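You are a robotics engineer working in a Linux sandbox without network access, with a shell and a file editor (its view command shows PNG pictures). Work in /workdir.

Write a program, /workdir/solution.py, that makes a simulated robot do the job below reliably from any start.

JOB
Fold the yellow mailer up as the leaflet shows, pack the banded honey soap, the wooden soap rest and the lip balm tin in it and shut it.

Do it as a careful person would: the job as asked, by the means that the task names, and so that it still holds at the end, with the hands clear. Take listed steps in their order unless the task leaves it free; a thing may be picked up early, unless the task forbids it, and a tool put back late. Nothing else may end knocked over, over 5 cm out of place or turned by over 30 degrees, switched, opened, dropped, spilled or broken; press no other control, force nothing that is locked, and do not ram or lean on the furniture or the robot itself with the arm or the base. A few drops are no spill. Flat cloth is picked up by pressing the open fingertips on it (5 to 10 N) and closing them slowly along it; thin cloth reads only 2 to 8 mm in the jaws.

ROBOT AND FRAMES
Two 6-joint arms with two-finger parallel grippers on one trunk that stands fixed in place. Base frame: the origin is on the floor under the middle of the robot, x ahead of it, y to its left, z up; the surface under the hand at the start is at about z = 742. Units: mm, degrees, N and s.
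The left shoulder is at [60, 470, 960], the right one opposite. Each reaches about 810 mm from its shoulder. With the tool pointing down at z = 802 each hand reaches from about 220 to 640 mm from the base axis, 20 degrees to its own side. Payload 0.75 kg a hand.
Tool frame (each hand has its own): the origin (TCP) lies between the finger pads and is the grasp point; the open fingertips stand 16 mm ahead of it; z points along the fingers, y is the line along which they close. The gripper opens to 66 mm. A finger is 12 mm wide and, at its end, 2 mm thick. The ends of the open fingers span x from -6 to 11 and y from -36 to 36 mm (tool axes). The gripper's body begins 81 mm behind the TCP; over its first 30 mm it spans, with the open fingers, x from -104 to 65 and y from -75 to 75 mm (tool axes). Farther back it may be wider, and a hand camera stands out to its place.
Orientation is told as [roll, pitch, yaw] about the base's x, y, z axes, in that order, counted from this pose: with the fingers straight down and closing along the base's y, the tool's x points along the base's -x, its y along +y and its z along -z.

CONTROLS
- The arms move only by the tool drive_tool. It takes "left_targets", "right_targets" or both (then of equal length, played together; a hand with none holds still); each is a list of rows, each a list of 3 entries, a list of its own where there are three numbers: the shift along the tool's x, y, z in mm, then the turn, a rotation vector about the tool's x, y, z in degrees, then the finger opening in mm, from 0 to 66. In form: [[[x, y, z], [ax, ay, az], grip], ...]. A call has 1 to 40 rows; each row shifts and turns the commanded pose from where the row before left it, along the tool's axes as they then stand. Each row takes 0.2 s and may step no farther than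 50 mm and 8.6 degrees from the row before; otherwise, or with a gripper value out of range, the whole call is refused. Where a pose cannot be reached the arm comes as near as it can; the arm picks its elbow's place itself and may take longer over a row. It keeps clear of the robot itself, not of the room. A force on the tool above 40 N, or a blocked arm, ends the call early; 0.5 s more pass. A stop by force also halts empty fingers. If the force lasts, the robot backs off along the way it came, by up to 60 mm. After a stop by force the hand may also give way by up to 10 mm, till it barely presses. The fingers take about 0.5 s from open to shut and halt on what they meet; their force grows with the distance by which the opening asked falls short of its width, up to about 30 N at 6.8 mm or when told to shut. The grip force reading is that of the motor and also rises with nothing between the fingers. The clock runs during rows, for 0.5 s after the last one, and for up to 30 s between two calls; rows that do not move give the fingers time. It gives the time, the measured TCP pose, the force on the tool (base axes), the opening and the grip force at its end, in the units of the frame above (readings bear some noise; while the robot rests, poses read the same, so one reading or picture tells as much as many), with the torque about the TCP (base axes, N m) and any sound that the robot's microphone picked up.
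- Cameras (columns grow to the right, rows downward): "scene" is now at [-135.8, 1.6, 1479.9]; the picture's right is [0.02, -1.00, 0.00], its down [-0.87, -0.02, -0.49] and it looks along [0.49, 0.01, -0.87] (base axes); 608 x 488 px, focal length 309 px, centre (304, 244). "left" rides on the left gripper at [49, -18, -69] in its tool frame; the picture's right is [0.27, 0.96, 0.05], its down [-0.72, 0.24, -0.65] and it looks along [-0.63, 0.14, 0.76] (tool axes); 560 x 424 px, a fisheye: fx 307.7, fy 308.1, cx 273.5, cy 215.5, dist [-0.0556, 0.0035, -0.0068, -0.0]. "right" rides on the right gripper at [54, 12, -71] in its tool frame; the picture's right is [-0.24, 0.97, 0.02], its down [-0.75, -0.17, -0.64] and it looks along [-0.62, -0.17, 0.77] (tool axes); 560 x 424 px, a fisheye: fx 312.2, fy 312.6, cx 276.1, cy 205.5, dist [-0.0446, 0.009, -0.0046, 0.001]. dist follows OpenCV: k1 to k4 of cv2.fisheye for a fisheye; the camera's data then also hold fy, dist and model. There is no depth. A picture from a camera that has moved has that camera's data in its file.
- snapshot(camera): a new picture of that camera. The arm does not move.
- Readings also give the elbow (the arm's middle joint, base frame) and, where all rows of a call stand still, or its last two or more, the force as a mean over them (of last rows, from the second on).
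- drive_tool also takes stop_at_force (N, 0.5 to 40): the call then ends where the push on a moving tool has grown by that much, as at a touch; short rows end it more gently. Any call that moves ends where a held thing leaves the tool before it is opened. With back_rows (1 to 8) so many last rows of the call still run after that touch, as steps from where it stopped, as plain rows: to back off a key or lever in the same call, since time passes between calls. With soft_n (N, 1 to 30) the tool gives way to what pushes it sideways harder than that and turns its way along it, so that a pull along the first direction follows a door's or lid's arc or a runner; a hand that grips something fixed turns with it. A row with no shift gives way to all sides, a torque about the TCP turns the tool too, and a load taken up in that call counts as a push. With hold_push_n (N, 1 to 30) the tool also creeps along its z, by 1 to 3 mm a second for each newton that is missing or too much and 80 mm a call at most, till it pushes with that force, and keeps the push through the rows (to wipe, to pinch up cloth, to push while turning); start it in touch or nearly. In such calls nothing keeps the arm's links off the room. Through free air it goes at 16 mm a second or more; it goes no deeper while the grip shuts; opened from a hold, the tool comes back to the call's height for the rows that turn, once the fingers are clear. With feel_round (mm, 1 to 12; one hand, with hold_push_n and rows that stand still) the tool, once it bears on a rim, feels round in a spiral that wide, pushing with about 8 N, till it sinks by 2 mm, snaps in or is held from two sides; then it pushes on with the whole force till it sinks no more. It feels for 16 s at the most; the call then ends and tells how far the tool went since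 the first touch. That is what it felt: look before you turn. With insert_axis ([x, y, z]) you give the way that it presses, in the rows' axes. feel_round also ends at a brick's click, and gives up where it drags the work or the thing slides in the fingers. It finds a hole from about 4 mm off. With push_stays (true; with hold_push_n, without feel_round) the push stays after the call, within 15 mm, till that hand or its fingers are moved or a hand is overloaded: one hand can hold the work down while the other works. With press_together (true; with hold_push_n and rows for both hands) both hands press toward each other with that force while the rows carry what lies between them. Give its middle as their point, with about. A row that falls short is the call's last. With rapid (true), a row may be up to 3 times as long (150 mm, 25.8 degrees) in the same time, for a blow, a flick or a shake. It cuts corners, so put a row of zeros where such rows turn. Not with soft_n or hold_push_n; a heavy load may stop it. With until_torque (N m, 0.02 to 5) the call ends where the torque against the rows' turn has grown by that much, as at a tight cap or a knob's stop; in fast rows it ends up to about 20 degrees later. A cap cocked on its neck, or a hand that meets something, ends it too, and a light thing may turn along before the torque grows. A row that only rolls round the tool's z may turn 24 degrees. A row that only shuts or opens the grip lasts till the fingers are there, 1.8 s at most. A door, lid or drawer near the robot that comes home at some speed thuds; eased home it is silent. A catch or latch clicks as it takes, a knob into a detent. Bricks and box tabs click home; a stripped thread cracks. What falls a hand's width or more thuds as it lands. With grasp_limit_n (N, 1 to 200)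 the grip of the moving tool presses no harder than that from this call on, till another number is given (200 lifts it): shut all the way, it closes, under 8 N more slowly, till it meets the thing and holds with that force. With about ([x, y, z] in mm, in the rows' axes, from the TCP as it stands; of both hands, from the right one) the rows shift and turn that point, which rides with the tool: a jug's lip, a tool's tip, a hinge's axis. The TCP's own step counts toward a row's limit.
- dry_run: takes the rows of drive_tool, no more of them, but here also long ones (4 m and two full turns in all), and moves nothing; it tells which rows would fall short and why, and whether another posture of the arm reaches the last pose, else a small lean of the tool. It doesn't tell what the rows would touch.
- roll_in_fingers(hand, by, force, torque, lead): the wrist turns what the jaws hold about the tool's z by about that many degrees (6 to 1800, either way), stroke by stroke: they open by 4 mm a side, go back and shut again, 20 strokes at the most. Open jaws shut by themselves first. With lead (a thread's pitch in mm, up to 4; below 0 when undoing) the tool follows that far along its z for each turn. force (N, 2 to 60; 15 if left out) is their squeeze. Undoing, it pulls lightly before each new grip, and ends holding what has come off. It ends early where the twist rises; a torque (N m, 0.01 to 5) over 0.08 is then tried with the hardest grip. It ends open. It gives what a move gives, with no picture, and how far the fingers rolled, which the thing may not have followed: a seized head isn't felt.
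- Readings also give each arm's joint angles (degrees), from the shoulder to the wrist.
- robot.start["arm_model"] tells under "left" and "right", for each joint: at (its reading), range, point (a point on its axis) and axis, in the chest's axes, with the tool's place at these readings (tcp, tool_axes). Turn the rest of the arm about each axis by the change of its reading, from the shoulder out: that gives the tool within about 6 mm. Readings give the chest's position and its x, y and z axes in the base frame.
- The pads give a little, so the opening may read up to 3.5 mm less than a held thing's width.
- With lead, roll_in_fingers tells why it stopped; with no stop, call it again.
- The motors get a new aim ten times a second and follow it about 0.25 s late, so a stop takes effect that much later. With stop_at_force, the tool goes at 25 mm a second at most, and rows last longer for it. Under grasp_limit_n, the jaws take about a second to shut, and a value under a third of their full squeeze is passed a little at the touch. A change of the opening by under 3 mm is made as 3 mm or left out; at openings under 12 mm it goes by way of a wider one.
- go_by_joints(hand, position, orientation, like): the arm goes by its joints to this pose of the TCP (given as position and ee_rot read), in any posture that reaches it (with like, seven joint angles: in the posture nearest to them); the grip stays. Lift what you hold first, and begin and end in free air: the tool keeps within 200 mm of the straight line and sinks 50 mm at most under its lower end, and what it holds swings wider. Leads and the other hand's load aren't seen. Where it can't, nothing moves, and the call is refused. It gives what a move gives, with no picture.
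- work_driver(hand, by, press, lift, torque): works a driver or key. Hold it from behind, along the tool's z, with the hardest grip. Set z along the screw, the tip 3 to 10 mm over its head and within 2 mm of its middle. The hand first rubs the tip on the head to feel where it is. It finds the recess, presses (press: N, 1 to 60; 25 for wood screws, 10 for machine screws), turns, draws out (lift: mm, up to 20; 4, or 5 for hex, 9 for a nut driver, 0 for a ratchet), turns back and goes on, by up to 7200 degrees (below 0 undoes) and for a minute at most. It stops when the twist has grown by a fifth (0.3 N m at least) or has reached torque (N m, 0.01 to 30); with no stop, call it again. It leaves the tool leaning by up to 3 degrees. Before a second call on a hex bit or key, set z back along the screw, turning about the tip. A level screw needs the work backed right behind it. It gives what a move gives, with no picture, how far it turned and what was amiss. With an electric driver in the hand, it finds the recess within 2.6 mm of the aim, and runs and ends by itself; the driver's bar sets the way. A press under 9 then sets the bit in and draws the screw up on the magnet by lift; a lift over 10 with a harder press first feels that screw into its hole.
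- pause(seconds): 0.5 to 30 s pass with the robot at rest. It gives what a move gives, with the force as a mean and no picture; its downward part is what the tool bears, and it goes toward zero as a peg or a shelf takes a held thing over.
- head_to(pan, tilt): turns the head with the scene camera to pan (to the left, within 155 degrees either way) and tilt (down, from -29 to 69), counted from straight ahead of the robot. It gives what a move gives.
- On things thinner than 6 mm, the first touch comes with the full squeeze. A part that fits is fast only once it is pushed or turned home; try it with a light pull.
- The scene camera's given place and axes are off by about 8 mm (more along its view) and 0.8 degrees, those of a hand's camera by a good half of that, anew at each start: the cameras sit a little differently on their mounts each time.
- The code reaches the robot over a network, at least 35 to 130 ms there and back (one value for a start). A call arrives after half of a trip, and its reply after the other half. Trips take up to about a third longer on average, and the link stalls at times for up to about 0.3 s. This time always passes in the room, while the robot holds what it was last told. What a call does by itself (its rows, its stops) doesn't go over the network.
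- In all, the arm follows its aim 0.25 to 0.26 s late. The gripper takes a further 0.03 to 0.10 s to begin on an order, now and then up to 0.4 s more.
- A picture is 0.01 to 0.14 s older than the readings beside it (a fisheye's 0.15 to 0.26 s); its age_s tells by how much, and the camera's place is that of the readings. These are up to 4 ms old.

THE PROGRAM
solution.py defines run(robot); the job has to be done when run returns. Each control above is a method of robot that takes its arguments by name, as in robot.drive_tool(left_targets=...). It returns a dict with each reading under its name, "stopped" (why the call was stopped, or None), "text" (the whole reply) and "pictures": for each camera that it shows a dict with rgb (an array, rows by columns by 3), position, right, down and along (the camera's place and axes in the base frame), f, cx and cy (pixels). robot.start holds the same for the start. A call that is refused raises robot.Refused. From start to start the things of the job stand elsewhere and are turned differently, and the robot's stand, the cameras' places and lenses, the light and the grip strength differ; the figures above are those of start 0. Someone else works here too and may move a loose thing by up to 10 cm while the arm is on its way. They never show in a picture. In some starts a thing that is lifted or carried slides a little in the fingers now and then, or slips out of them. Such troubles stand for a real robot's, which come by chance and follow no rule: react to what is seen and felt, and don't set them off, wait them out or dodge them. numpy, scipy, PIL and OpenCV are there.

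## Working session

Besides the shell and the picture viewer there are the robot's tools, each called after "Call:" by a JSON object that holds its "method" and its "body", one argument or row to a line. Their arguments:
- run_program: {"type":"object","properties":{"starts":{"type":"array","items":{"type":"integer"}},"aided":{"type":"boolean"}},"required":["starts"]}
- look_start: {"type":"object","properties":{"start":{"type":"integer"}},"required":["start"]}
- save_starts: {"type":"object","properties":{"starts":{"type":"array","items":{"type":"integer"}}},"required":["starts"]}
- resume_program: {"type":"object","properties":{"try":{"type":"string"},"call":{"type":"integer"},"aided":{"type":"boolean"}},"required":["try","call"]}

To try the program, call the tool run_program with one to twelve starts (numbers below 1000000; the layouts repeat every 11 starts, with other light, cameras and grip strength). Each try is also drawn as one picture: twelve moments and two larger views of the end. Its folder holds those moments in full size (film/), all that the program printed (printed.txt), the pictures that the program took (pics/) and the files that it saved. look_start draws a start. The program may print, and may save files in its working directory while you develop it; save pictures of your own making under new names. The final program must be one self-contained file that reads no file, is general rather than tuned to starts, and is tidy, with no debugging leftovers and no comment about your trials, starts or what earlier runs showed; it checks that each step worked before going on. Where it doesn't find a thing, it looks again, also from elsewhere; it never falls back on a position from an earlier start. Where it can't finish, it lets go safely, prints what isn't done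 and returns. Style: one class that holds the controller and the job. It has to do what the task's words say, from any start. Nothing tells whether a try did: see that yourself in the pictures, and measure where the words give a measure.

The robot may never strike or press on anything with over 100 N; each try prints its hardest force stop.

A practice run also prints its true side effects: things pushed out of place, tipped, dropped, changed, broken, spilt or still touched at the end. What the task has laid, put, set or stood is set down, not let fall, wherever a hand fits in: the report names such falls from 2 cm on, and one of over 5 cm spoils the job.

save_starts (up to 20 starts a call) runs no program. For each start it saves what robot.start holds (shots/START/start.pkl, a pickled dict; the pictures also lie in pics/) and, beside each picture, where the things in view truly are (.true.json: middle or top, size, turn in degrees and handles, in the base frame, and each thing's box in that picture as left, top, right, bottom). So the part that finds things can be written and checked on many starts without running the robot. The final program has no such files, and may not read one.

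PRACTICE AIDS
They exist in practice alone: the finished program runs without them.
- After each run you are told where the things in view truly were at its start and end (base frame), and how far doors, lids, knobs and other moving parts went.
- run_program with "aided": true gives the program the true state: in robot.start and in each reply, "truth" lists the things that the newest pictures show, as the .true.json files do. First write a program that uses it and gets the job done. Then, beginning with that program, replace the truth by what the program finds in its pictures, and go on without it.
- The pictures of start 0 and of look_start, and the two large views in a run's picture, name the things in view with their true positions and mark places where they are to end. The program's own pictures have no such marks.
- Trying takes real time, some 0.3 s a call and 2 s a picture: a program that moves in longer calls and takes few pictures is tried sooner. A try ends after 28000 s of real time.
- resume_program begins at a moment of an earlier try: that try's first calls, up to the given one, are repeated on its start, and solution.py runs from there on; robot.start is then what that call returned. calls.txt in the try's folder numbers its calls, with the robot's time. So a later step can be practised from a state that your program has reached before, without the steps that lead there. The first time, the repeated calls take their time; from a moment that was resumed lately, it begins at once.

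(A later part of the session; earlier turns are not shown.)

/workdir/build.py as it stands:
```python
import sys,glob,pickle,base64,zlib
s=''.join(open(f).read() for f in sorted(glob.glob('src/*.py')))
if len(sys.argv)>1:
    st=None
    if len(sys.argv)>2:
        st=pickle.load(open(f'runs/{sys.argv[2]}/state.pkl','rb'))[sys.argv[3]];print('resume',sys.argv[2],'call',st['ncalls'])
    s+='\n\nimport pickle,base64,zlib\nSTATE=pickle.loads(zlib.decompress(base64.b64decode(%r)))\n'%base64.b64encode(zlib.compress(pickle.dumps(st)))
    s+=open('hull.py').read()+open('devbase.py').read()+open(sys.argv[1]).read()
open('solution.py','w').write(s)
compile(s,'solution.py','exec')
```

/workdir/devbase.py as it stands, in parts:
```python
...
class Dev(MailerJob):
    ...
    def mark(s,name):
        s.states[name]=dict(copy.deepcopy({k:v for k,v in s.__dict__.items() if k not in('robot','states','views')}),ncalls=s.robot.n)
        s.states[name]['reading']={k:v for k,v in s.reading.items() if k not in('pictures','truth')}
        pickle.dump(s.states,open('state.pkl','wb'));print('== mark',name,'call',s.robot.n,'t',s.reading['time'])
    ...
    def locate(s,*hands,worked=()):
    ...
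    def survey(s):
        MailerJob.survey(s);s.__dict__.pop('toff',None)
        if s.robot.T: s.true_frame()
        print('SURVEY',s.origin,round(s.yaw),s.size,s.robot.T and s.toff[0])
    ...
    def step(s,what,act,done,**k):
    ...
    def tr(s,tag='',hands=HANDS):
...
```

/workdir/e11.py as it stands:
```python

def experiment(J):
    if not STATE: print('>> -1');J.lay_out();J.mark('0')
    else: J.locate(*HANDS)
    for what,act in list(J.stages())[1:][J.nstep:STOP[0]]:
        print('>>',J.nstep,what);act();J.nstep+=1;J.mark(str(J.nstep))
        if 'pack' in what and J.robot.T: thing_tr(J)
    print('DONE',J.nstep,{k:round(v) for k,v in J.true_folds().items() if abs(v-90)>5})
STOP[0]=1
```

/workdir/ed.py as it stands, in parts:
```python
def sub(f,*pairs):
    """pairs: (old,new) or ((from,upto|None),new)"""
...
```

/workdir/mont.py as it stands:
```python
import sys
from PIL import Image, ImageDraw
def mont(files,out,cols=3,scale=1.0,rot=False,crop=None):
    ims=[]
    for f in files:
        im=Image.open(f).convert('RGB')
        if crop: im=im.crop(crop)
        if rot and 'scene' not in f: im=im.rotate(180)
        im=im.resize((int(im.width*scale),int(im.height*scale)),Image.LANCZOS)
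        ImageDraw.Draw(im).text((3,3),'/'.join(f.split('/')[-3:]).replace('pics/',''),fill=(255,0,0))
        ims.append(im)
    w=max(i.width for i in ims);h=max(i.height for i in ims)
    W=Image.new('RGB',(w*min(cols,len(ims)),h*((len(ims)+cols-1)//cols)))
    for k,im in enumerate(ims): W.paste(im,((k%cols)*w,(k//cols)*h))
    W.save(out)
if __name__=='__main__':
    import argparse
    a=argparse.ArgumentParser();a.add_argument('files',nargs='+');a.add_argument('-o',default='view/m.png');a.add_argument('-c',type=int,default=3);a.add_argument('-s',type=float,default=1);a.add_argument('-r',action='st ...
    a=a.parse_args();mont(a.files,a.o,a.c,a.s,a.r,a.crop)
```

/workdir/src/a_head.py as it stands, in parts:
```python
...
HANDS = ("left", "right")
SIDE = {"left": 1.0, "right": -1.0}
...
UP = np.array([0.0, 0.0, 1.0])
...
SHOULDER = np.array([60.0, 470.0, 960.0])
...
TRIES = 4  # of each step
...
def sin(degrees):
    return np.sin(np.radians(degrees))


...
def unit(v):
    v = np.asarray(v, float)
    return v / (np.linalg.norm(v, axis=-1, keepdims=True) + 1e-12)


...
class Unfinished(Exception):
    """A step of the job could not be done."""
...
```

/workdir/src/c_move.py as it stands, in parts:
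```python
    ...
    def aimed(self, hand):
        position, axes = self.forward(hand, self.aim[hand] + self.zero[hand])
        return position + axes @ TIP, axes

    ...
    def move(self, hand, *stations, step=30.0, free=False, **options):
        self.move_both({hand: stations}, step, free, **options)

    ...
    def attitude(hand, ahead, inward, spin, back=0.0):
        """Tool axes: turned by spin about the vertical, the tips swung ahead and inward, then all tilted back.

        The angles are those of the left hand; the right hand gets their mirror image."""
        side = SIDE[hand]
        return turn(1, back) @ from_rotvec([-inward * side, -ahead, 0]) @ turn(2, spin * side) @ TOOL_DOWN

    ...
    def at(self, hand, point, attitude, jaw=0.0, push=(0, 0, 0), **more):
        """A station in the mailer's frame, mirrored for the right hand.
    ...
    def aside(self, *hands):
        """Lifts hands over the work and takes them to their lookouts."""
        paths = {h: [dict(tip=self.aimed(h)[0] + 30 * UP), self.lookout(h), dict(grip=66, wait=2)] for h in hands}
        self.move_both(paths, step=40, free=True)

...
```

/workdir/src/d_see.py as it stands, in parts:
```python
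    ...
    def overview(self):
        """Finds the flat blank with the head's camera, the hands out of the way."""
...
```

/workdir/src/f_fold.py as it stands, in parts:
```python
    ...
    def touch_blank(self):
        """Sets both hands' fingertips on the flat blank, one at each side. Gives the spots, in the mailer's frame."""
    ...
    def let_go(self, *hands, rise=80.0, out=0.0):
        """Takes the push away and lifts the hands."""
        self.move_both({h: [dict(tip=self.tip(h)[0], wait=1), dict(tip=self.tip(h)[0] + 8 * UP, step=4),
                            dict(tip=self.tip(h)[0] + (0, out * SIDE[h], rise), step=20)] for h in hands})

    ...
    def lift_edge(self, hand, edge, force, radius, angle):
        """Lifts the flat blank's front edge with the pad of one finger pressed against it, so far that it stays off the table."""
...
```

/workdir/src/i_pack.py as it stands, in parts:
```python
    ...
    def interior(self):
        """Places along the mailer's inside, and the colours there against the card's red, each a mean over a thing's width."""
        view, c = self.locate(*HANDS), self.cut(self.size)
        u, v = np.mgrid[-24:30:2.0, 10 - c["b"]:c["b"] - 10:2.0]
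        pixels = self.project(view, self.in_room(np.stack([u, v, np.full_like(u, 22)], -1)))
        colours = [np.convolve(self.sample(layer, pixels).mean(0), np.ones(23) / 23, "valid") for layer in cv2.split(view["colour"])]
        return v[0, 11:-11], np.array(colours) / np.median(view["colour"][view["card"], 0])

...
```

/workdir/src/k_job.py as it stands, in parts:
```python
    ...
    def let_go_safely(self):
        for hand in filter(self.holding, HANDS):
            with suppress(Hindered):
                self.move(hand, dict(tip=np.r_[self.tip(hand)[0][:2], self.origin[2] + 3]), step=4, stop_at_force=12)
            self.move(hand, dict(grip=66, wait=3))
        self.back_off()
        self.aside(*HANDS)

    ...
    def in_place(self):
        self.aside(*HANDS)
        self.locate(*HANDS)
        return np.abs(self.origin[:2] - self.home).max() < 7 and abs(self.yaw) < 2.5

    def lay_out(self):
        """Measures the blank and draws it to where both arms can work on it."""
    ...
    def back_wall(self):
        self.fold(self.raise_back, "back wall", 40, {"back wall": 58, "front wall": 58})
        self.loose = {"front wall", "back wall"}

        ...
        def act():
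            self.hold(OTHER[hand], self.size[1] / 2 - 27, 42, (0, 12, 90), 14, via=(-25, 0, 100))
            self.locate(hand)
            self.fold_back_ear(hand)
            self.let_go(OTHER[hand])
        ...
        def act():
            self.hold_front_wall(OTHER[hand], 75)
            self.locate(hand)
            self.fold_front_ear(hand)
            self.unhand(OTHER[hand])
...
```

```bash
cd /workdir && ./s 084_start137 -1 -1 150 | grep -E "loc|drag|RETRY|SURVEY"; for s in 128 132 134; do echo "## $s"; ./s 084_start$s -1 -1 150 | grep -E "loc|drag|SURVEY"; ./s 084_start$s 0 0 170 | head -14; done
```

```text
SURVEY [357.3 96.4 740.2] -50 [186.9 112.7 63.1] [0.7 1.4 -2.8]
105 loc a0.75 358,96,-50 
116 loc a0.76 384,17,-7 
RETRY drawing the blank into place
127 loc a0.77 389,8,-4 
RETRY drawing the blank into place
138 loc a0.77 388,6,-3 
RETRY drawing the blank into place
149 loc a0.78 390,7,-2 
SURVEY [390. 6.3 740. ] -2 [186.3 112.7 63. ] [0. 1.3 -3. ]
188 loc a0.77 390,6,-2 
## 128
SURVEY [317.9 -48.1 744.7] -3 [211.6 110.7 59.8] [2.9 -2.1 -1.3]
58 loc a0.76 318,-48,-3 
69 loc a0.79 375,-13,0 
80 loc a0.79 388,2,0 
SURVEY [387.1 0.9 744.4] 0 [211.8 110.8 59.9] [3.1 -3.1 -1.6]
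119 loc a0.79 388,1,0 
>> 0 raise the back wall
121 hold: R[97 -78 5] m[2 3 1] F[2 -1 21] g0:22 <fp0/bw 1,fm0/bw 0> 
123 loc a0.74 388,0,0 
125 lift_edge: L[-83 -26 4] m[-2 -1 2] F[-9 6 4] g66:0 <fm0/fw -1> 
126 lift_edge: L[-68 -26 72] m[-4 -1 -4] F[-8 3 0] g66:0 box[3 1 20] y0 t21 bw=21 fw=6
127 lift_edge: L[-90 -23 77] m[4 2 -4] F[1 -4 -1] g66:0 box[-1 1 2] y1 t2 bw=2 fw=0
128 aise_back: L[-91 -24 9] m[5 1 2] F[-1 2 7] g66:0 box[-1 1 2] y1 t2 
129 aise_back: L[68 48 142] m[-1 -2 -1] F[-5 0 0] g20:1 box[61 9 56] y-7 t83 bw=82 fw=4
130 aise_back: L[58 47 141] m[-2 -3 -2] F[-1 0 4] g3:29 box[60 9 55] y-7 t83 
131 aise_back: R[115 -236 147] m[0 0 -3] F[0 0 -2] g0:23 box[64 7 55] y-2 t81 bw=81 fw=9
132 aise_back: L[146 51 103] m[8 1 8] F[0 2 13] g3:29 box[95 10 38] y5 t137 bw=137 fw=-20 low=-2
135 aise_back: L[-1 25 136] m[3 0 1] F[0 1 0] g2:29 box[22 11 54] y0 t76 bw=76 fw=-6
136 aise_back: L[-23 25 119] m[4 0 3] F[0 -1 3] g2:29 box[23 11 48] y0 t59 bw=68 low=0
137 aise_back: L[-57 22 59] m[0 -3 -2] F[-2 2 2] g2:28 box[4 8 15] y-1 t15 fw=59
## 132
SURVEY [334.5 -40.5 743. ] -9 [210.9 113.7 61.2] [2.5 0.5 -1. ]
79 loc a0.77 335,-40,-9 
91 loc a0.80 391,2,-2 
SURVEY [392.4 2. 742.2] -2 [211. 113.8 61.3] [3.4 0. -1.8]
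130 loc a0.82 393,2,-2 
>> 0 raise the back wall
132 hold: R[100 -78 5] m[3 2 1] F[2 0 22] g0:26 <fp0/bw 1,fm0/bw 0> 
134 loc a0.78 393,1,-2 
136 lift_edge: L[-85 -25 3] m[-2 0 0] F[-9 6 4] g66:0 <fm3/fw -1> 
137 lift_edge: L[-69 -26 76] m[-2 -1 -1] F[-6 2 -1] g66:0 box[4 1 22] y0 t23 bw=22 fw=6
138 lift_edge: L[-96 -24 81] m[2 1 -2] F[3 -4 0] g66:0 box[0 1 3] y0 t3 bw=3 fw=0
139 aise_back: L[-95 -25 7] m[3 0 0] F[0 -1 1] g66:0 box[0 1 3] y0 t3 
140 aise_back: L[70 48 148] m[0 -2 1] F[-4 2 0] g20:0 <rail90/lid 1,rail106/tf 0,rail95/llw -1> box[62 7 57] y-5 t87 bw=87 fw=4
141 aise_back: L[59 48 146] m[-3 -2 -1] F[-2 1 4] g2:33 <rail95/lid 1,rail106/tf 0,rail101/llw -1> box[60 7 57] y-5 t85 fw=6
142 aise_back: R[116 -235 147] m[-3 1 -3] F[2 1 -1] g0:26 box[62 6 57] y-3 t84 bw=84
143 aise_back: L[153 53 108] m[9 3 10] F[-1 4 13] g3:33 box[102 6 39] y6 t138 bw=137 fw=-24 low=-2
146 aise_back: L[-3 25 141] m[1 0 1] F[-2 2 0] g2:33 box[20 6 56] y0 t78 bw=78 fw=-8 low=-1
147 aise_back: L[-27 23 123] m[1 -2 3] F[-1 0 4] g2:33 box[20 4 50] y-1 t60 bw=68
148 aise_back: L[-60 22 62] m[-2 -3 0] F[-2 3 2] g2:33 box[1 2 16] y-1 t16 fw=61
## 134
SURVEY [327.9 -33.1 738.8] -32 [191.6 110.7 62.3] [1.9 0.9 -2.2]
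79 loc a0.80 328,-33,-32 
90 loc a0.82 389,1,-4 
101 loc a0.82 388,1,-2 
SURVEY [388.6 1.8 739.3] -2 [191.8 110.8 62.4] [1.6 1.8 -1.7]
140 loc a0.78 389,2,-2 
>> 0 raise the back wall
142 hold: R[97 -72 4] m[1 -1 0] F[-1 -3 22] g0:23 <fp0/bw 0,fm0/bw 0> 
144 loc a0.74 389,1,-2 
146 lift_edge: L[-84 -24 4] m[-1 1 1] F[-10 7 2] g66:1 <fm0/fw 0> 
147 lift_edge: L[-46 -15 78] m[21 10 1] F[0 1 -1] g66:0 box[-1 1 1] y0 t1 
148 lift_edge: L[-96 -25 79] m[1 0 -2] F[2 -5 -1] g66:0 box[-1 1 1] y0 t1 
149 aise_back: L[-98 -25 9] m[0 0 2] F[0 -1 1] g66:0 box[-1 1 1] y0 t1 
150 aise_back: L[69 51 147] m[1 1 1] F[-4 1 0] g20:1 <rail90/tf 2,rail90/llw 1> box[58 3 55] y-2 t89 bw=89 fw=4
151 aise_back: L[58 49 145] m[-3 -1 0] F[-4 4 6] g2:29 <rail90/lid 3,rail90/tf 1,rail95/llw 1> box[57 3 55] y-2 t87 
152 aise_back: R[114 -228 148] m[-3 -2 -2] F[4 1 0] g0:23 box[57 3 55] y-2 t88 
153 aise_back: L[146 52 106] m[6 2 9] F[3 1 14] g3:29 box[94 1 38] y5 t138 bw=137 fw=-22 low=-2
156 aise_back: L[-4 25 138] m[0 0 0] F[-1 3 0] g2:28 box[20 3 54] y0 t76 bw=75 fw=-7 low=0
157 aise_back: L[-28 25 119] m[0 0 1] F[-1 0 3] g2:29 box[21 3 47] y0 t57 bw=68
158 aise_back: L[-59 25 62] m[-2 0 -1] F[-2 3 2] g2:29 box[1 3 15] y-1 t16 fw=61
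```

```bash
cd /workdir && ls runs/082_start132/pics/*.png | sed 's/.*\///' | tr '\n' ' ' | cut -c600-950; echo; ls runs/082_start134/pics/*.png | sed 's/.*\///' | tr '\n' ' ' | cut -c700-1050; ls runs/082_start1{28,32,34}/film
```

```text
143_right.png 145_right.png 148_right.png 150_right.png 152_scene.png 154_scene.png 155_left.png 156_right.png 159_scene.png 160_left.png 179_scene.png 180_left.png 181_right.png 183_scene.png 185_scene.png 187_scene.png 191_scene.png 192_left.png 213_scene.png 214_left.png 215_right.png 218_scene.png 219_left.png 230_scene.png 231_left.png 232_righ

_scene.png 165_scene.png 166_left.png 167_right.png 170_scene.png 171_left.png 190_scene.png 191_left.png 192_right.png 194_scene.png 196_scene.png 198_scene.png 202_scene.png 203_left.png 224_scene.png 225_left.png 226_right.png 229_scene.png 230_left.png 241_scene.png 242_left.png 243_right.png 245_scene.png 247_scene.png 249_scene.png 253_scene.p
runs/082_start128/film:
00_0s.png
01_105s.png
02_297s.png
03_437s.png
04_514s.png
05_637s.png
06_819s.png
07_887s.png
08_941s.png
09_1031s.png
10_1170s.png
11_1244s.png

runs/082_start132/film:
00_0s.png
01_107s.png
02_295s.png
03_450s.png
04_541s.png
05_679s.png
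06_868s.png
07_927s.png
08_976s.png
09_1059s.png
10_1202s.png
11_1273s.png

runs/082_start134/film:
00_0s.png
01_107s.png
02_279s.png
03_408s.png
04_560s.png
05_729s.png
06_844s.png
07_910s.png
08_1008s.png
09_1101s.png
10_1203s.png
11_1261s.png
```

```bash
cd /workdir && python3 mont.py runs/082_start128/pics/149_scene.png runs/082_start128/film/02_297s.png runs/082_start128/pics/170_scene.png runs/082_start132/pics/159_scene.png runs/082_start132/film/02_295s.png runs/082_start132/pics/179_scene.png runs/082_start134/pics/170_scene.png runs/082_start134/film/02_279s.png runs/082_start134/pics/190_scene.png --crop 210 150 430 310 -s 2
```

```text
(no output)
```

View /workdir/view/m.png

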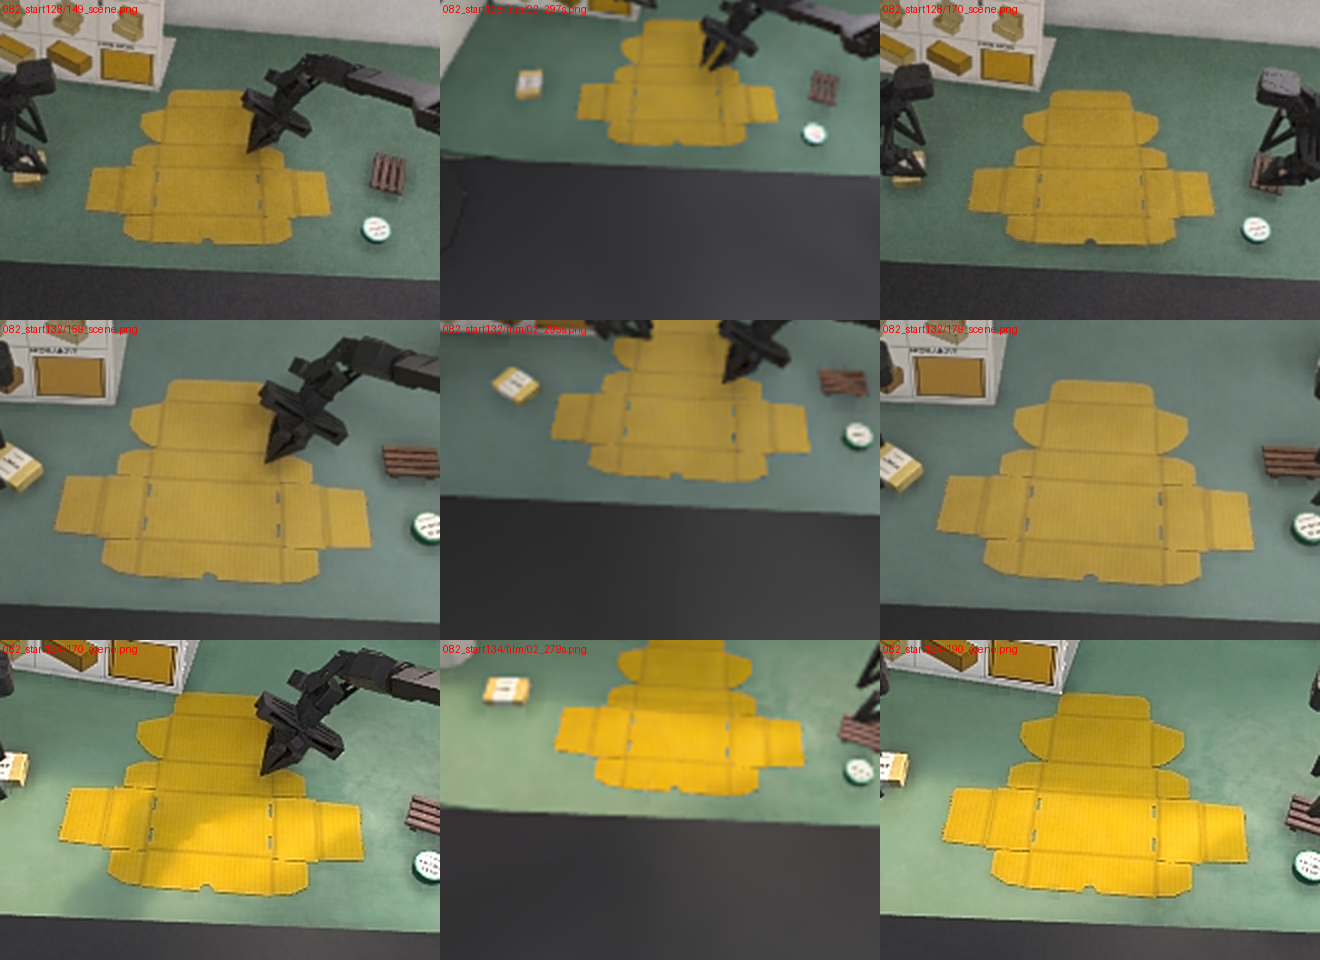

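```bash
cd /workdir && for d in $(ls -d runs/06* runs/07* runs/08*); do if grep -q "^>> 0" $d/printed.txt; then echo "${d##*/} $(grep SURVEY $d/printed.txt | tail -1 | sed 's/.*\[//; s/  */ /g') $(./s ${d##*/} 0 0 | grep lift_edge | head -3 | sed 's/.*lift_edge: //; s/g66:. //; s/box\[[^]]*\]//; s/<[^>]*>//' | awk 'NR==1{printf "%s | ",$0} NR==2{sub(/L\[[^]]*\] /,""); printf "%s | ",$0} NR==3{sub(/.*F\[[^]]*\]/,""); print}')"; fi; done | cut -c1-170 | tail -48
```

```text
061_start0  3.4 -0.2 -0.5] L[-84 -24 3] m[-1 1 0] F[-8 5 1]   | m[-1 0 -1] F[-5 2 -2]  y0 t23 bw=22 fw=6 |   y0 t3 bw=3 fw=0
061_start1  0.8 1.7 -2.8] L[-75 -24 6] m[-1 1 3] F[-10 7 7]   | m[-3 3 -5] F[-6 3 -2]  y-1 t20 bw=19 fw=6 |   y-1 t2 bw=2 fw=0
061_start2  1.6 1.6 -2.1] L[-85 -25 4] m[-2 0 1] F[-8 4 3]   | m[-4 0 -3] F[-6 2 -1]  y0 t21 bw=21 fw=6 |   y0 t2 bw=2 fw=0
061_start4 -0.8 0.6 -2. ] L[-81 -25 4] m[-1 0 2] F[-10 7 6]   | m[-3 1 -3] F[-7 4 0]  y0 t21 bw=21 fw=6 |   y0 t2 bw=2 fw=0
064_start1  0.1 1.8 -2.4] L[-78 -28 6] m[-4 -3 4] F[-9 5 10]   | m[-3 1 -5] F[-6 2 -2]  y-1 t20 bw=19 fw=6 |   y-1 t2 bw=2 fw=0
064_start2  0.4 1.6 -2.3] L[-85 -25 4] m[-2 0 1] F[-8 4 1]   | m[-4 0 -3] F[-6 2 -1]  y0 t22 bw=21 fw=6 |   y0 t2 bw=2 fw=0
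064_start3 -5.1 2.8 -1.6] L[-78 -27 5] m[-2 -2 3] F[-9 4 6]   | m[-4 0 -4] F[-6 1 -1]  y0 t21 bw=21 fw=5 |   y0 t2 bw=2 fw=0
064_start4 -0.7 0.5 -2.2] L[-81 -25 4] m[-1 0 2] F[-8 5 4]   | m[4 1 0] F[-1 0 -1]  y0 t1  |   y0 t2 bw=2
064_start5 -0. 0.4 -3.2] L[-86 -26 5] m[-1 -1 3] F[-10 8 5]   | m[-2 0 -1] F[-5 0 -1]  y0 t22 bw=21 fw=6 |   y0 t2 bw=2 fw=0
067_start10  7.2 -4.3 -1.4] L[-77 -25 3] m[-1 0 0] F[-8 6 3]   | m[-2 0 -2] F[-5 1 0]  y0 t23 bw=22 fw=5 |   y0 t3 bw=3 fw=0
067_start6 -4.8 -1.9 -3.2] L[-82 -26 4] m[-2 -1 2] F[-8 6 5]   | m[-4 0 -5] F[-6 1 -2]  y0 t21 bw=20 fw=6 |   y0 t2 bw=2 fw=0
067_start7  4.1 -3.3 -0.8] L[-82 -27 4] m[-1 -2 2] F[-9 7 4]   | m[-3 -1 -3] F[-5 2 -1]  y-1 t21 bw=20 fw=6 lid=2 |   y-1 t2 bw=2 fw=0
067_start8 -1.7 -1.2 -1.2] L[-77 -27 4] m[-1 -2 2] F[-7 2 10]   | m[-2 1 -4] F[-6 1 -1]  y0 t21 bw=21 fw=6 |   y0 t2 bw=2 fw=0
067_start9 -2.9 -1.2 -1.3] L[-90 -21 11] m[3 4 -5] F[0 -1 0]  | m[-1 0 1] F[-7 5 4]   |   y0 t22 bw=21 fw=6
069_start2  1.2 1.6 -2.1] L[-84 -25 3] m[-1 0 1] F[-9 7 3]   | m[-2 0 -2] F[-6 1 -1]  y0 t22 bw=22 fw=6 |   y0 t2 bw=2 fw=0
069_start8 -1.3 -1.6 -1.2] L[-77 -27 4] m[-1 -2 2] F[-8 4 5]   | m[-3 -1 -4] F[-7 2 -2]  y0 t21 bw=21 fw=6 |   y0 t2 bw=2 fw=0
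071_start40  3.4 -3.6 -1.3] L[-82 -27 5] m[-2 -2 2] F[-8 5 3]   | m[-3 -1 -2] F[-5 1 0]  y0 t22 bw=21 fw=6 |   y0 t2 bw=2 fw=0
071_start42 -3.5 -0.7 -1.4] L[-84 -27 3] m[-2 -2 1] F[-9 4 4]   | m[-3 -1 -3] F[-6 0 -1]  y0 t22 bw=22 fw=6 |   y0 t2 bw=2 fw=0
071_start43  6.7 -5. -1.6] L[-82 -21 9] m[4 4 -7] F[1 -1 1]   | m[-2 1 0] F[-10 6 7]   |   y-1 t21 bw=20 fw=5
071_start44  4.1 -0.7 -1.6] L[-85 -26 3] m[-1 -1 0] F[-7 3 3]   | m[-2 0 -2] F[-5 1 0]  y0 t22 bw=22 fw=6 |   y0 t3 bw=2 fw=0
071_start45 -0.4 2. -2.6] L[-78 -26 6] m[-5 -1 4] F[-9 7 11]   | m[-5 1 -7] F[-7 2 -1]  y0 t19 bw=19 fw=6 |   y0 t2 bw=2 fw=0
081_start1004 -5.6 3. -1.7] L[-78 -26 6] m[-2 -1 3] F[-9 7 5]   | m[-3 1 -3] F[-6 2 0]  y-1 t21 bw=21 fw=5 |   y-1 t2 bw=2 fw=0
081_start1055  6.2 -5. -1.2] L[-78 -25 3] m[-1 0 0] F[-7 4 3]   | m[-3 1 -3] F[-6 3 0]  y0 t22 bw=22 fw=5 |   y0 t3 bw=3 fw=0
081_start120  7.2 -4. -1.2] L[-78 -25 2] m[-2 0 0] F[-8 3 1]   | m[-3 1 -4] F[-6 2 -1]  y0 t22 bw=22 fw=5 |   y0 t3 bw=3 fw=0
081_start127 -4.2 -2.3 -4. ] L[-83 -26 4] m[-2 -1 2] F[-9 7 4]   | m[-4 0 -3] F[-6 2 -1]  y0 t21 bw=21 fw=6 |   y0 t2 bw=2 fw=0
084_start128  3.1 -3.1 -1.6] L[-83 -26 4] m[-2 -1 2] F[-9 6 4]   | m[-4 -1 -4] F[-8 3 0]  y0 t21 bw=21 fw=6 |   y1 t2 bw=2 fw=0
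084_start132  3.4 0. -1.8] L[-85 -25 3] m[-2 0 0] F[-9 6 4]   | m[-2 -1 -1] F[-6 2 -1]  y0 t23 bw=22 fw=6 |   y0 t3 bw=3 fw=0
084_start134  1.6 1.8 -1.7] L[-84 -24 4] m[-1 1 1] F[-10 7 2]   | m[21 10 1] F[0 1 -1]  y0 t1  |   y0 t1 
084_start137 -0. 1.3 -3. ] L[-85 -26 5] m[-1 -1 2] F[-8 4 4]   | m[-3 0 -3] F[-6 2 0]  y0 t21 bw=21 fw=6 |   y0 t2 bw=2 fw=0
```

```bash
cd /workdir && for s in 137 128 134 132; do echo "## $s"; ./s 084_start$s -1 -1 190 | grep -E " loc |rag_blank" | sed 's/<[^>]*>//g; s/g0:[0-9]* //g'; done;  for s in 1004 1055 120 127; do echo "## $s"; ./s 081_start$s -1 -1 190 | grep -E " loc |rag_blank" | sed 's/<[^>]*>//g; s/g0:[0-9]* //g'; done
```

```text
## 137
105 loc a0.75 358,96,-50 
110 rag_blank: L[7 118 4] m[-7 -7 1] F[0 0 1]  R[83 -98 4] m[-5 7 0] F[-8 -2 15]  box[-8 16 0] y-7 
116 loc a0.76 384,17,-7 
121 rag_blank: L[17 131 4] m[2 4 0] F[-1 7 13]  R[11 -122 4] m[-5 3 0] F[-8 -1 13]  box[-2 7 0] y-4 
127 loc a0.77 389,8,-4 
132 rag_blank: L[4 116 4] m[-11 -9 0] F[0 -1 0]  R[20 -132 4] m[5 -8 0] F[-6 -4 13]  box[-4 5 0] y-3 
138 loc a0.77 388,6,-3 
143 rag_blank: L[9 122 4] m[-7 -4 0] F[-4 5 9]  R[19 -130 4] m[3 -6 0] F[-9 -6 16]  box[-3 6 0] y-2 
149 loc a0.78 390,7,-2 
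188 loc a0.77 390,6,-2 
## 128
58 loc a0.76 318,-48,-3 
63 rag_blank: L[13 127 3] m[-3 -7 -1] F[-7 0 16]  R[20 -137 4] m[4 -2 0] F[-5 -6 12]  box[-13 -13 0] 
69 loc a0.79 375,-13,0 
74 rag_blank: L[21 144 3] m[4 6 0] F[-1 -2 2]  R[15 -138 4] m[0 0 0] F[-4 -4 11]  box[0 2 0] y-1 
80 loc a0.79 388,2,0 
119 loc a0.79 388,1,0 
## 134
79 loc a0.80 328,-33,-32 
84 rag_blank: L[15 132 4] m[1 6 0] F[5 -4 6]  R[85 -109 3] m[-4 1 0] F[-11 -8 19]  box[-1 1 0] y-4 
90 loc a0.82 389,1,-4 
95 rag_blank: L[16 130 4] m[1 2 0] F[7 -3 6]  R[11 -127 3] m[-5 1 0] F[-9 -4 14]  box[-1 1 0] y-2 
101 loc a0.82 388,1,-2 
140 loc a0.78 389,2,-2 
## 132
79 loc a0.77 335,-40,-9 
85 rag_blank: L[19 139 3] m[5 5 0] F[0 -2 8]  R[11 -134 3] m[-4 4 0] F[-9 -6 19]  box[1 2 0] y-2 
91 loc a0.80 391,2,-2 
130 loc a0.82 393,2,-2 
## 1004
108 loc a0.80 349,43,0 
113 rag_blank: L[15 125 4] m[1 3 0] F[-6 6 13]  R[14 -122 3] m[0 0 0] F[0 4 6]  box[0 4 0] 
119 loc a0.81 382,5,-1 
158 loc a0.80 383,5,-1 
## 1055
106 loc a0.78 376,112,4 
112 rag_blank: L[20 136 3] m[5 4 0] F[-3 6 12]  R[14 -128 3] m[-1 1 1] F[2 5 7]  box[4 11 0] y-1 
118 loc a0.77 387,11,0 
124 rag_blank: L[16 136 3] m[0 3 0] F[-3 6 15]  R[14 -131 4] m[0 1 0] F[4 5 7]  box[2 2 0] y-1 
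130 loc a0.75 384,3,0 
169 loc a0.76 384,2,0 
## 120
104 loc a0.79 375,113,4 
110 rag_blank: L[18 135 2] m[3 5 -1] F[-5 10 15]  R[17 -131 3] m[1 -3 0] F[1 4 6]  box[5 8 0] 
116 loc a0.79 387,9,1 
122 rag_blank: L[15 132 3] m[-1 1 0] F[-3 7 11]  R[14 -129 3] m[-1 1 0] F[4 6 6]  
128 loc a0.79 384,1,0 
167 loc a0.79 384,1,0 
## 127
102 loc a0.80 329,127,-4 
107 rag_blank: L[19 130 4] m[3 2 0] F[-3 6 10]  R[17 -133 2] m[1 -4 -1] F[0 4 6]  box[-1 11 0] 
113 loc a0.80 387,9,0 
119 rag_blank: L[16 132 3] m[0 1 0] F[-3 6 11]  R[16 -132 2] m[0 0 0] F[2 6 6]  box[1 3 0] 
125 loc a0.80 389,1,-1 
164 loc a0.77 390,1,-1 
```

```bash
cd /workdir && cat ed.py && python3 - <<'EOF'
from ed import sub
sub('f',('''        for _ in range(12):
            free = [h for h in hands if self.miss(h)[2] < 4]
''','''        before = {h: self.force(h)[2] for h in hands}
        for _ in range(16):
            free = [h for h in hands if self.miss(h)[2] < 4 and self.force(h)[2] - before[h] < 8]
'''),('self.aimed(h)[0] - 5 * UP)] for h in free','self.aimed(h)[0] - 4 * UP)] for h in free'),
('''        """Drags the flat blank to its place, square to the robot."""''','''        """Drags the flat blank to its place, square to the robot. A hand that pushes away from its shoulder presses harder by itself."""'''),
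('''                path.append(dict(tip=tip, axes=self.attitude(hand, 0, 0, 0), push=3.5 * unit(tip - path[-1]["tip"]) - 7 * UP))
''','''                way, outward = unit(tip - path[-1]["tip"]), unit((tip - SHOULDER * [1, SIDE[hand], 1]) * [1, 1, 0])
                force = 12 - 5 * max(way @ outward, 0)
                path.append(dict(tip=tip, axes=self.attitude(hand, 0, 0, 0), push=force * (0.5 * way - UP)))
'''),
('''        """Lifts the flat blank's front edge with the pad of one finger pressed against it, so far that it stays off the table."""''',
'''        """Lifts the flat blank's front edge with the pad of one finger pressed against it, so far that it stays off the table.

        Tells whether the pad kept to the edge all the way."""'''),
('''        self.move(hand, at(12, radius * sin(angle) + 5, step=8))
''','''        kept = self.force(hand) @ out > force / 2
        self.move(hand, at(12, radius * sin(angle) + 5, step=8))
        return kept
'''),
('''        self.lift_edge("left", (-a - h, -25), 5, radius, 25)
''','''        for force in (5, 6, 7):
            if self.lift_edge("left", (-a - h, -25), force, radius, 25):
                break
'''))
sub('c_',('''    def miss(self, hand):''','''    def force(self, hand):
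        return np.array(self.reading[hand + "_wrist_force"])

    def miss(self, hand):'''))
sub('k',('''        if check_first and done():
            return
''','''        if check_first and self.persist(what, done):
            return
'''),('''                print(f"While {what}: {trouble}.")
                self.let_go_safely()
            if done():
                return
            print(f"Not right yet after {what}.")
        raise Unfinished(what + " did not work")
''','''                self.recover(what, trouble)
            if self.persist(what, done):
                return
            print(f"Not right yet after {what}.")
        raise Unfinished(what + " did not work")

    def persist(self, what, act):
        """Gives what act gives, beginning again where it is hindered."""
        for _ in range(TRIES):
            try:
                return act()
            except Hindered as trouble:
                self.recover(what, trouble)
        raise Unfinished(what + " did not work")

    def recover(self, what, trouble):
        print(f"While {what}: {trouble}.")
        self.let_go_safely()
'''),('next(enough) and self.agreed','next(enough, least - 6) and self.agreed'),
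('enough = iter(np.linspace(least, least - 6, TRIES))','enough = iter((least, least - 2, least - 4))'),
('''    def in_place(self):
        self.aside(*HANDS)
        self.locate(*HANDS)
        return np.abs(self.origin[:2] - self.home).max() < 7 and abs(self.yaw) < 2.5
''','''    def feel_table(self):
        self.overview()
        self.touch_blank()
        self.let_go(*HANDS)

    def draw_into_place(self):
        def done():
            self.aside(*HANDS)
            self.locate(*HANDS)
            return max(*np.abs(self.origin[:2] - self.home), 2.8 * abs(self.yaw)) < next(near_enough, 14)
        near_enough = iter((8, 7, 8, 11))
        self.step("drawing the blank into place", self.drag_blank, done, check_first=True)
'''),('''        self.overview()
        self.touch_blank()
        self.let_go(*HANDS)
        self.survey()
        self.home''','''        self.persist("feeling for the table", self.feel_table)
        self.persist("measuring the blank", self.survey)
        self.home'''),('''        self.step("drawing the blank into place", self.drag_blank, self.in_place, check_first=True)
        self.survey()
        self.step("drawing the blank into place", self.drag_blank, self.in_place, check_first=True)
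''','''        self.draw_into_place()
        self.persist("measuring the blank", self.survey)
        self.draw_into_place()
'''),('before = self.interior()[1]','before = self.persist("looking into the mailer", self.interior)[1]'))
EOF
grep -n "wrist_force\|lift_edge" src/*.py; python3 build.py e11.py
```

```text
def sub(f,*pairs):
    """pairs: (old,new) or ((from,upto|None),new)"""
    f=f if '.' in f else __import__('glob').glob(f'/workdir/src/{f}_*')[0];s=open(f).read()
    for a,b in pairs:
        if isinstance(a,tuple):
            i=s.index(a[0]);j=s.index(a[1],i) if a[1] else len(s);s=s[:i]+b+s[j:]
        else:
            assert a in s,(f,a);s=s.replace(a,b)
    open(f,'w').write(s)
src/f_fold.py:59:    def lift_edge(self, hand, edge, force, radius, angle):
src/f_fold.py:91:            if self.lift_edge("left", (-a - h, -25), force, radius, 25):Traceback (most recent call last):
  File "<stdin>", line 28, in <module>
  File "/workdir/ed.py", line 3, in sub
    f=f if '.' in f else __import__('glob').glob(f'/workdir/src/{f}_*')[0];s=open(f).read()
                         ~~~~~~~~~~~~~~~~~~~~~~~~~~~~~~~~~~~~~~~~~~~~~~^^^
IndexError: list index out of range
```

```bash
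cd /workdir && python3 - <<'EOF'
from ed import sub
sub('f',('''        for force in (5, 6, 7):
            if self.lift_edge("left", (-a - h, -25), force, radius, 25):''','''        for _ in range(3):
            if self.lift_edge("left", (-a - h, -25), 5, radius, 25):'''))
sub('c',('''    def miss(self, hand):''','''    def force(self, hand):
        return np.array(self.reading[hand + "_wrist_force"])

    def miss(self, hand):'''))
sub('k',('''        if check_first and done():
            return
''','''        if check_first and self.persist(what, done):
            return
'''),('''                print(f"While {what}: {trouble}.")
                self.let_go_safely()
            if done():
                return
            print(f"Not right yet after {what}.")
        raise Unfinished(what + " did not work")
''','''                self.recover(what, trouble)
            if self.persist(what, done):
                return
            print(f"Not right yet after {what}.")
        raise Unfinished(what + " did not work")

    def persist(self, what, act):
        """Gives what act gives, beginning again where it is hindered."""
        for _ in range(TRIES):
            try:
                return act()
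            except Hindered as trouble:
                self.recover(what, trouble)
        raise Unfinished(what + " did not work")

    def recover(self, what, trouble):
        print(f"While {what}: {trouble}.")
        self.let_go_safely()
'''),('next(enough) and self.agreed','next(enough, least - 6) and self.agreed'),
('enough = iter(np.linspace(least, least - 6, TRIES))','enough = iter((least, least - 2, least - 4))'),
('''    def in_place(self):
        self.aside(*HANDS)
        self.locate(*HANDS)
        return np.abs(self.origin[:2] - self.home).max() < 7 and abs(self.yaw) < 2.5
''','''    def feel_table(self):
        self.overview()
        self.touch_blank()
        self.let_go(*HANDS)

    def draw_into_place(self):
        def done():
            self.aside(*HANDS)
            self.locate(*HANDS)
            return max(*np.abs(self.origin[:2] - self.home), 2.8 * abs(self.yaw)) < next(near_enough, 14)
        near_enough = iter((8, 7, 8, 11))
        self.step("drawing the blank into place", self.drag_blank, done, check_first=True)
'''),('''        self.overview()
        self.touch_blank()
        self.let_go(*HANDS)
        self.survey()
        self.home''','''        self.persist("feeling for the table", self.feel_table)
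        self.persist("measuring the blank", self.survey)
        self.home'''),('''        self.step("drawing the blank into place", self.drag_blank, self.in_place, check_first=True)
        self.survey()
        self.step("drawing the blank into place", self.drag_blank, self.in_place, check_first=True)
''','''        self.draw_into_place()
        self.persist("measuring the blank", self.survey)
        self.draw_into_place()
'''),('before = self.interior()[1]','before = self.persist("looking into the mailer", self.interior)[1]'))
EOF
cat > e13.py <<'EOF'

def experiment(J):
    fc=J.feel_card
    def f(*h): fc(*h);J.tr('felt')
    J.feel_card=f
    print('>> -1');J.lay_out();del J.feel_card;J.mark('0')
    print('>> 0');J.back_wall()
    print('DONE')
EOF
python3 build.py e13.py
```

```text
(no output)
```

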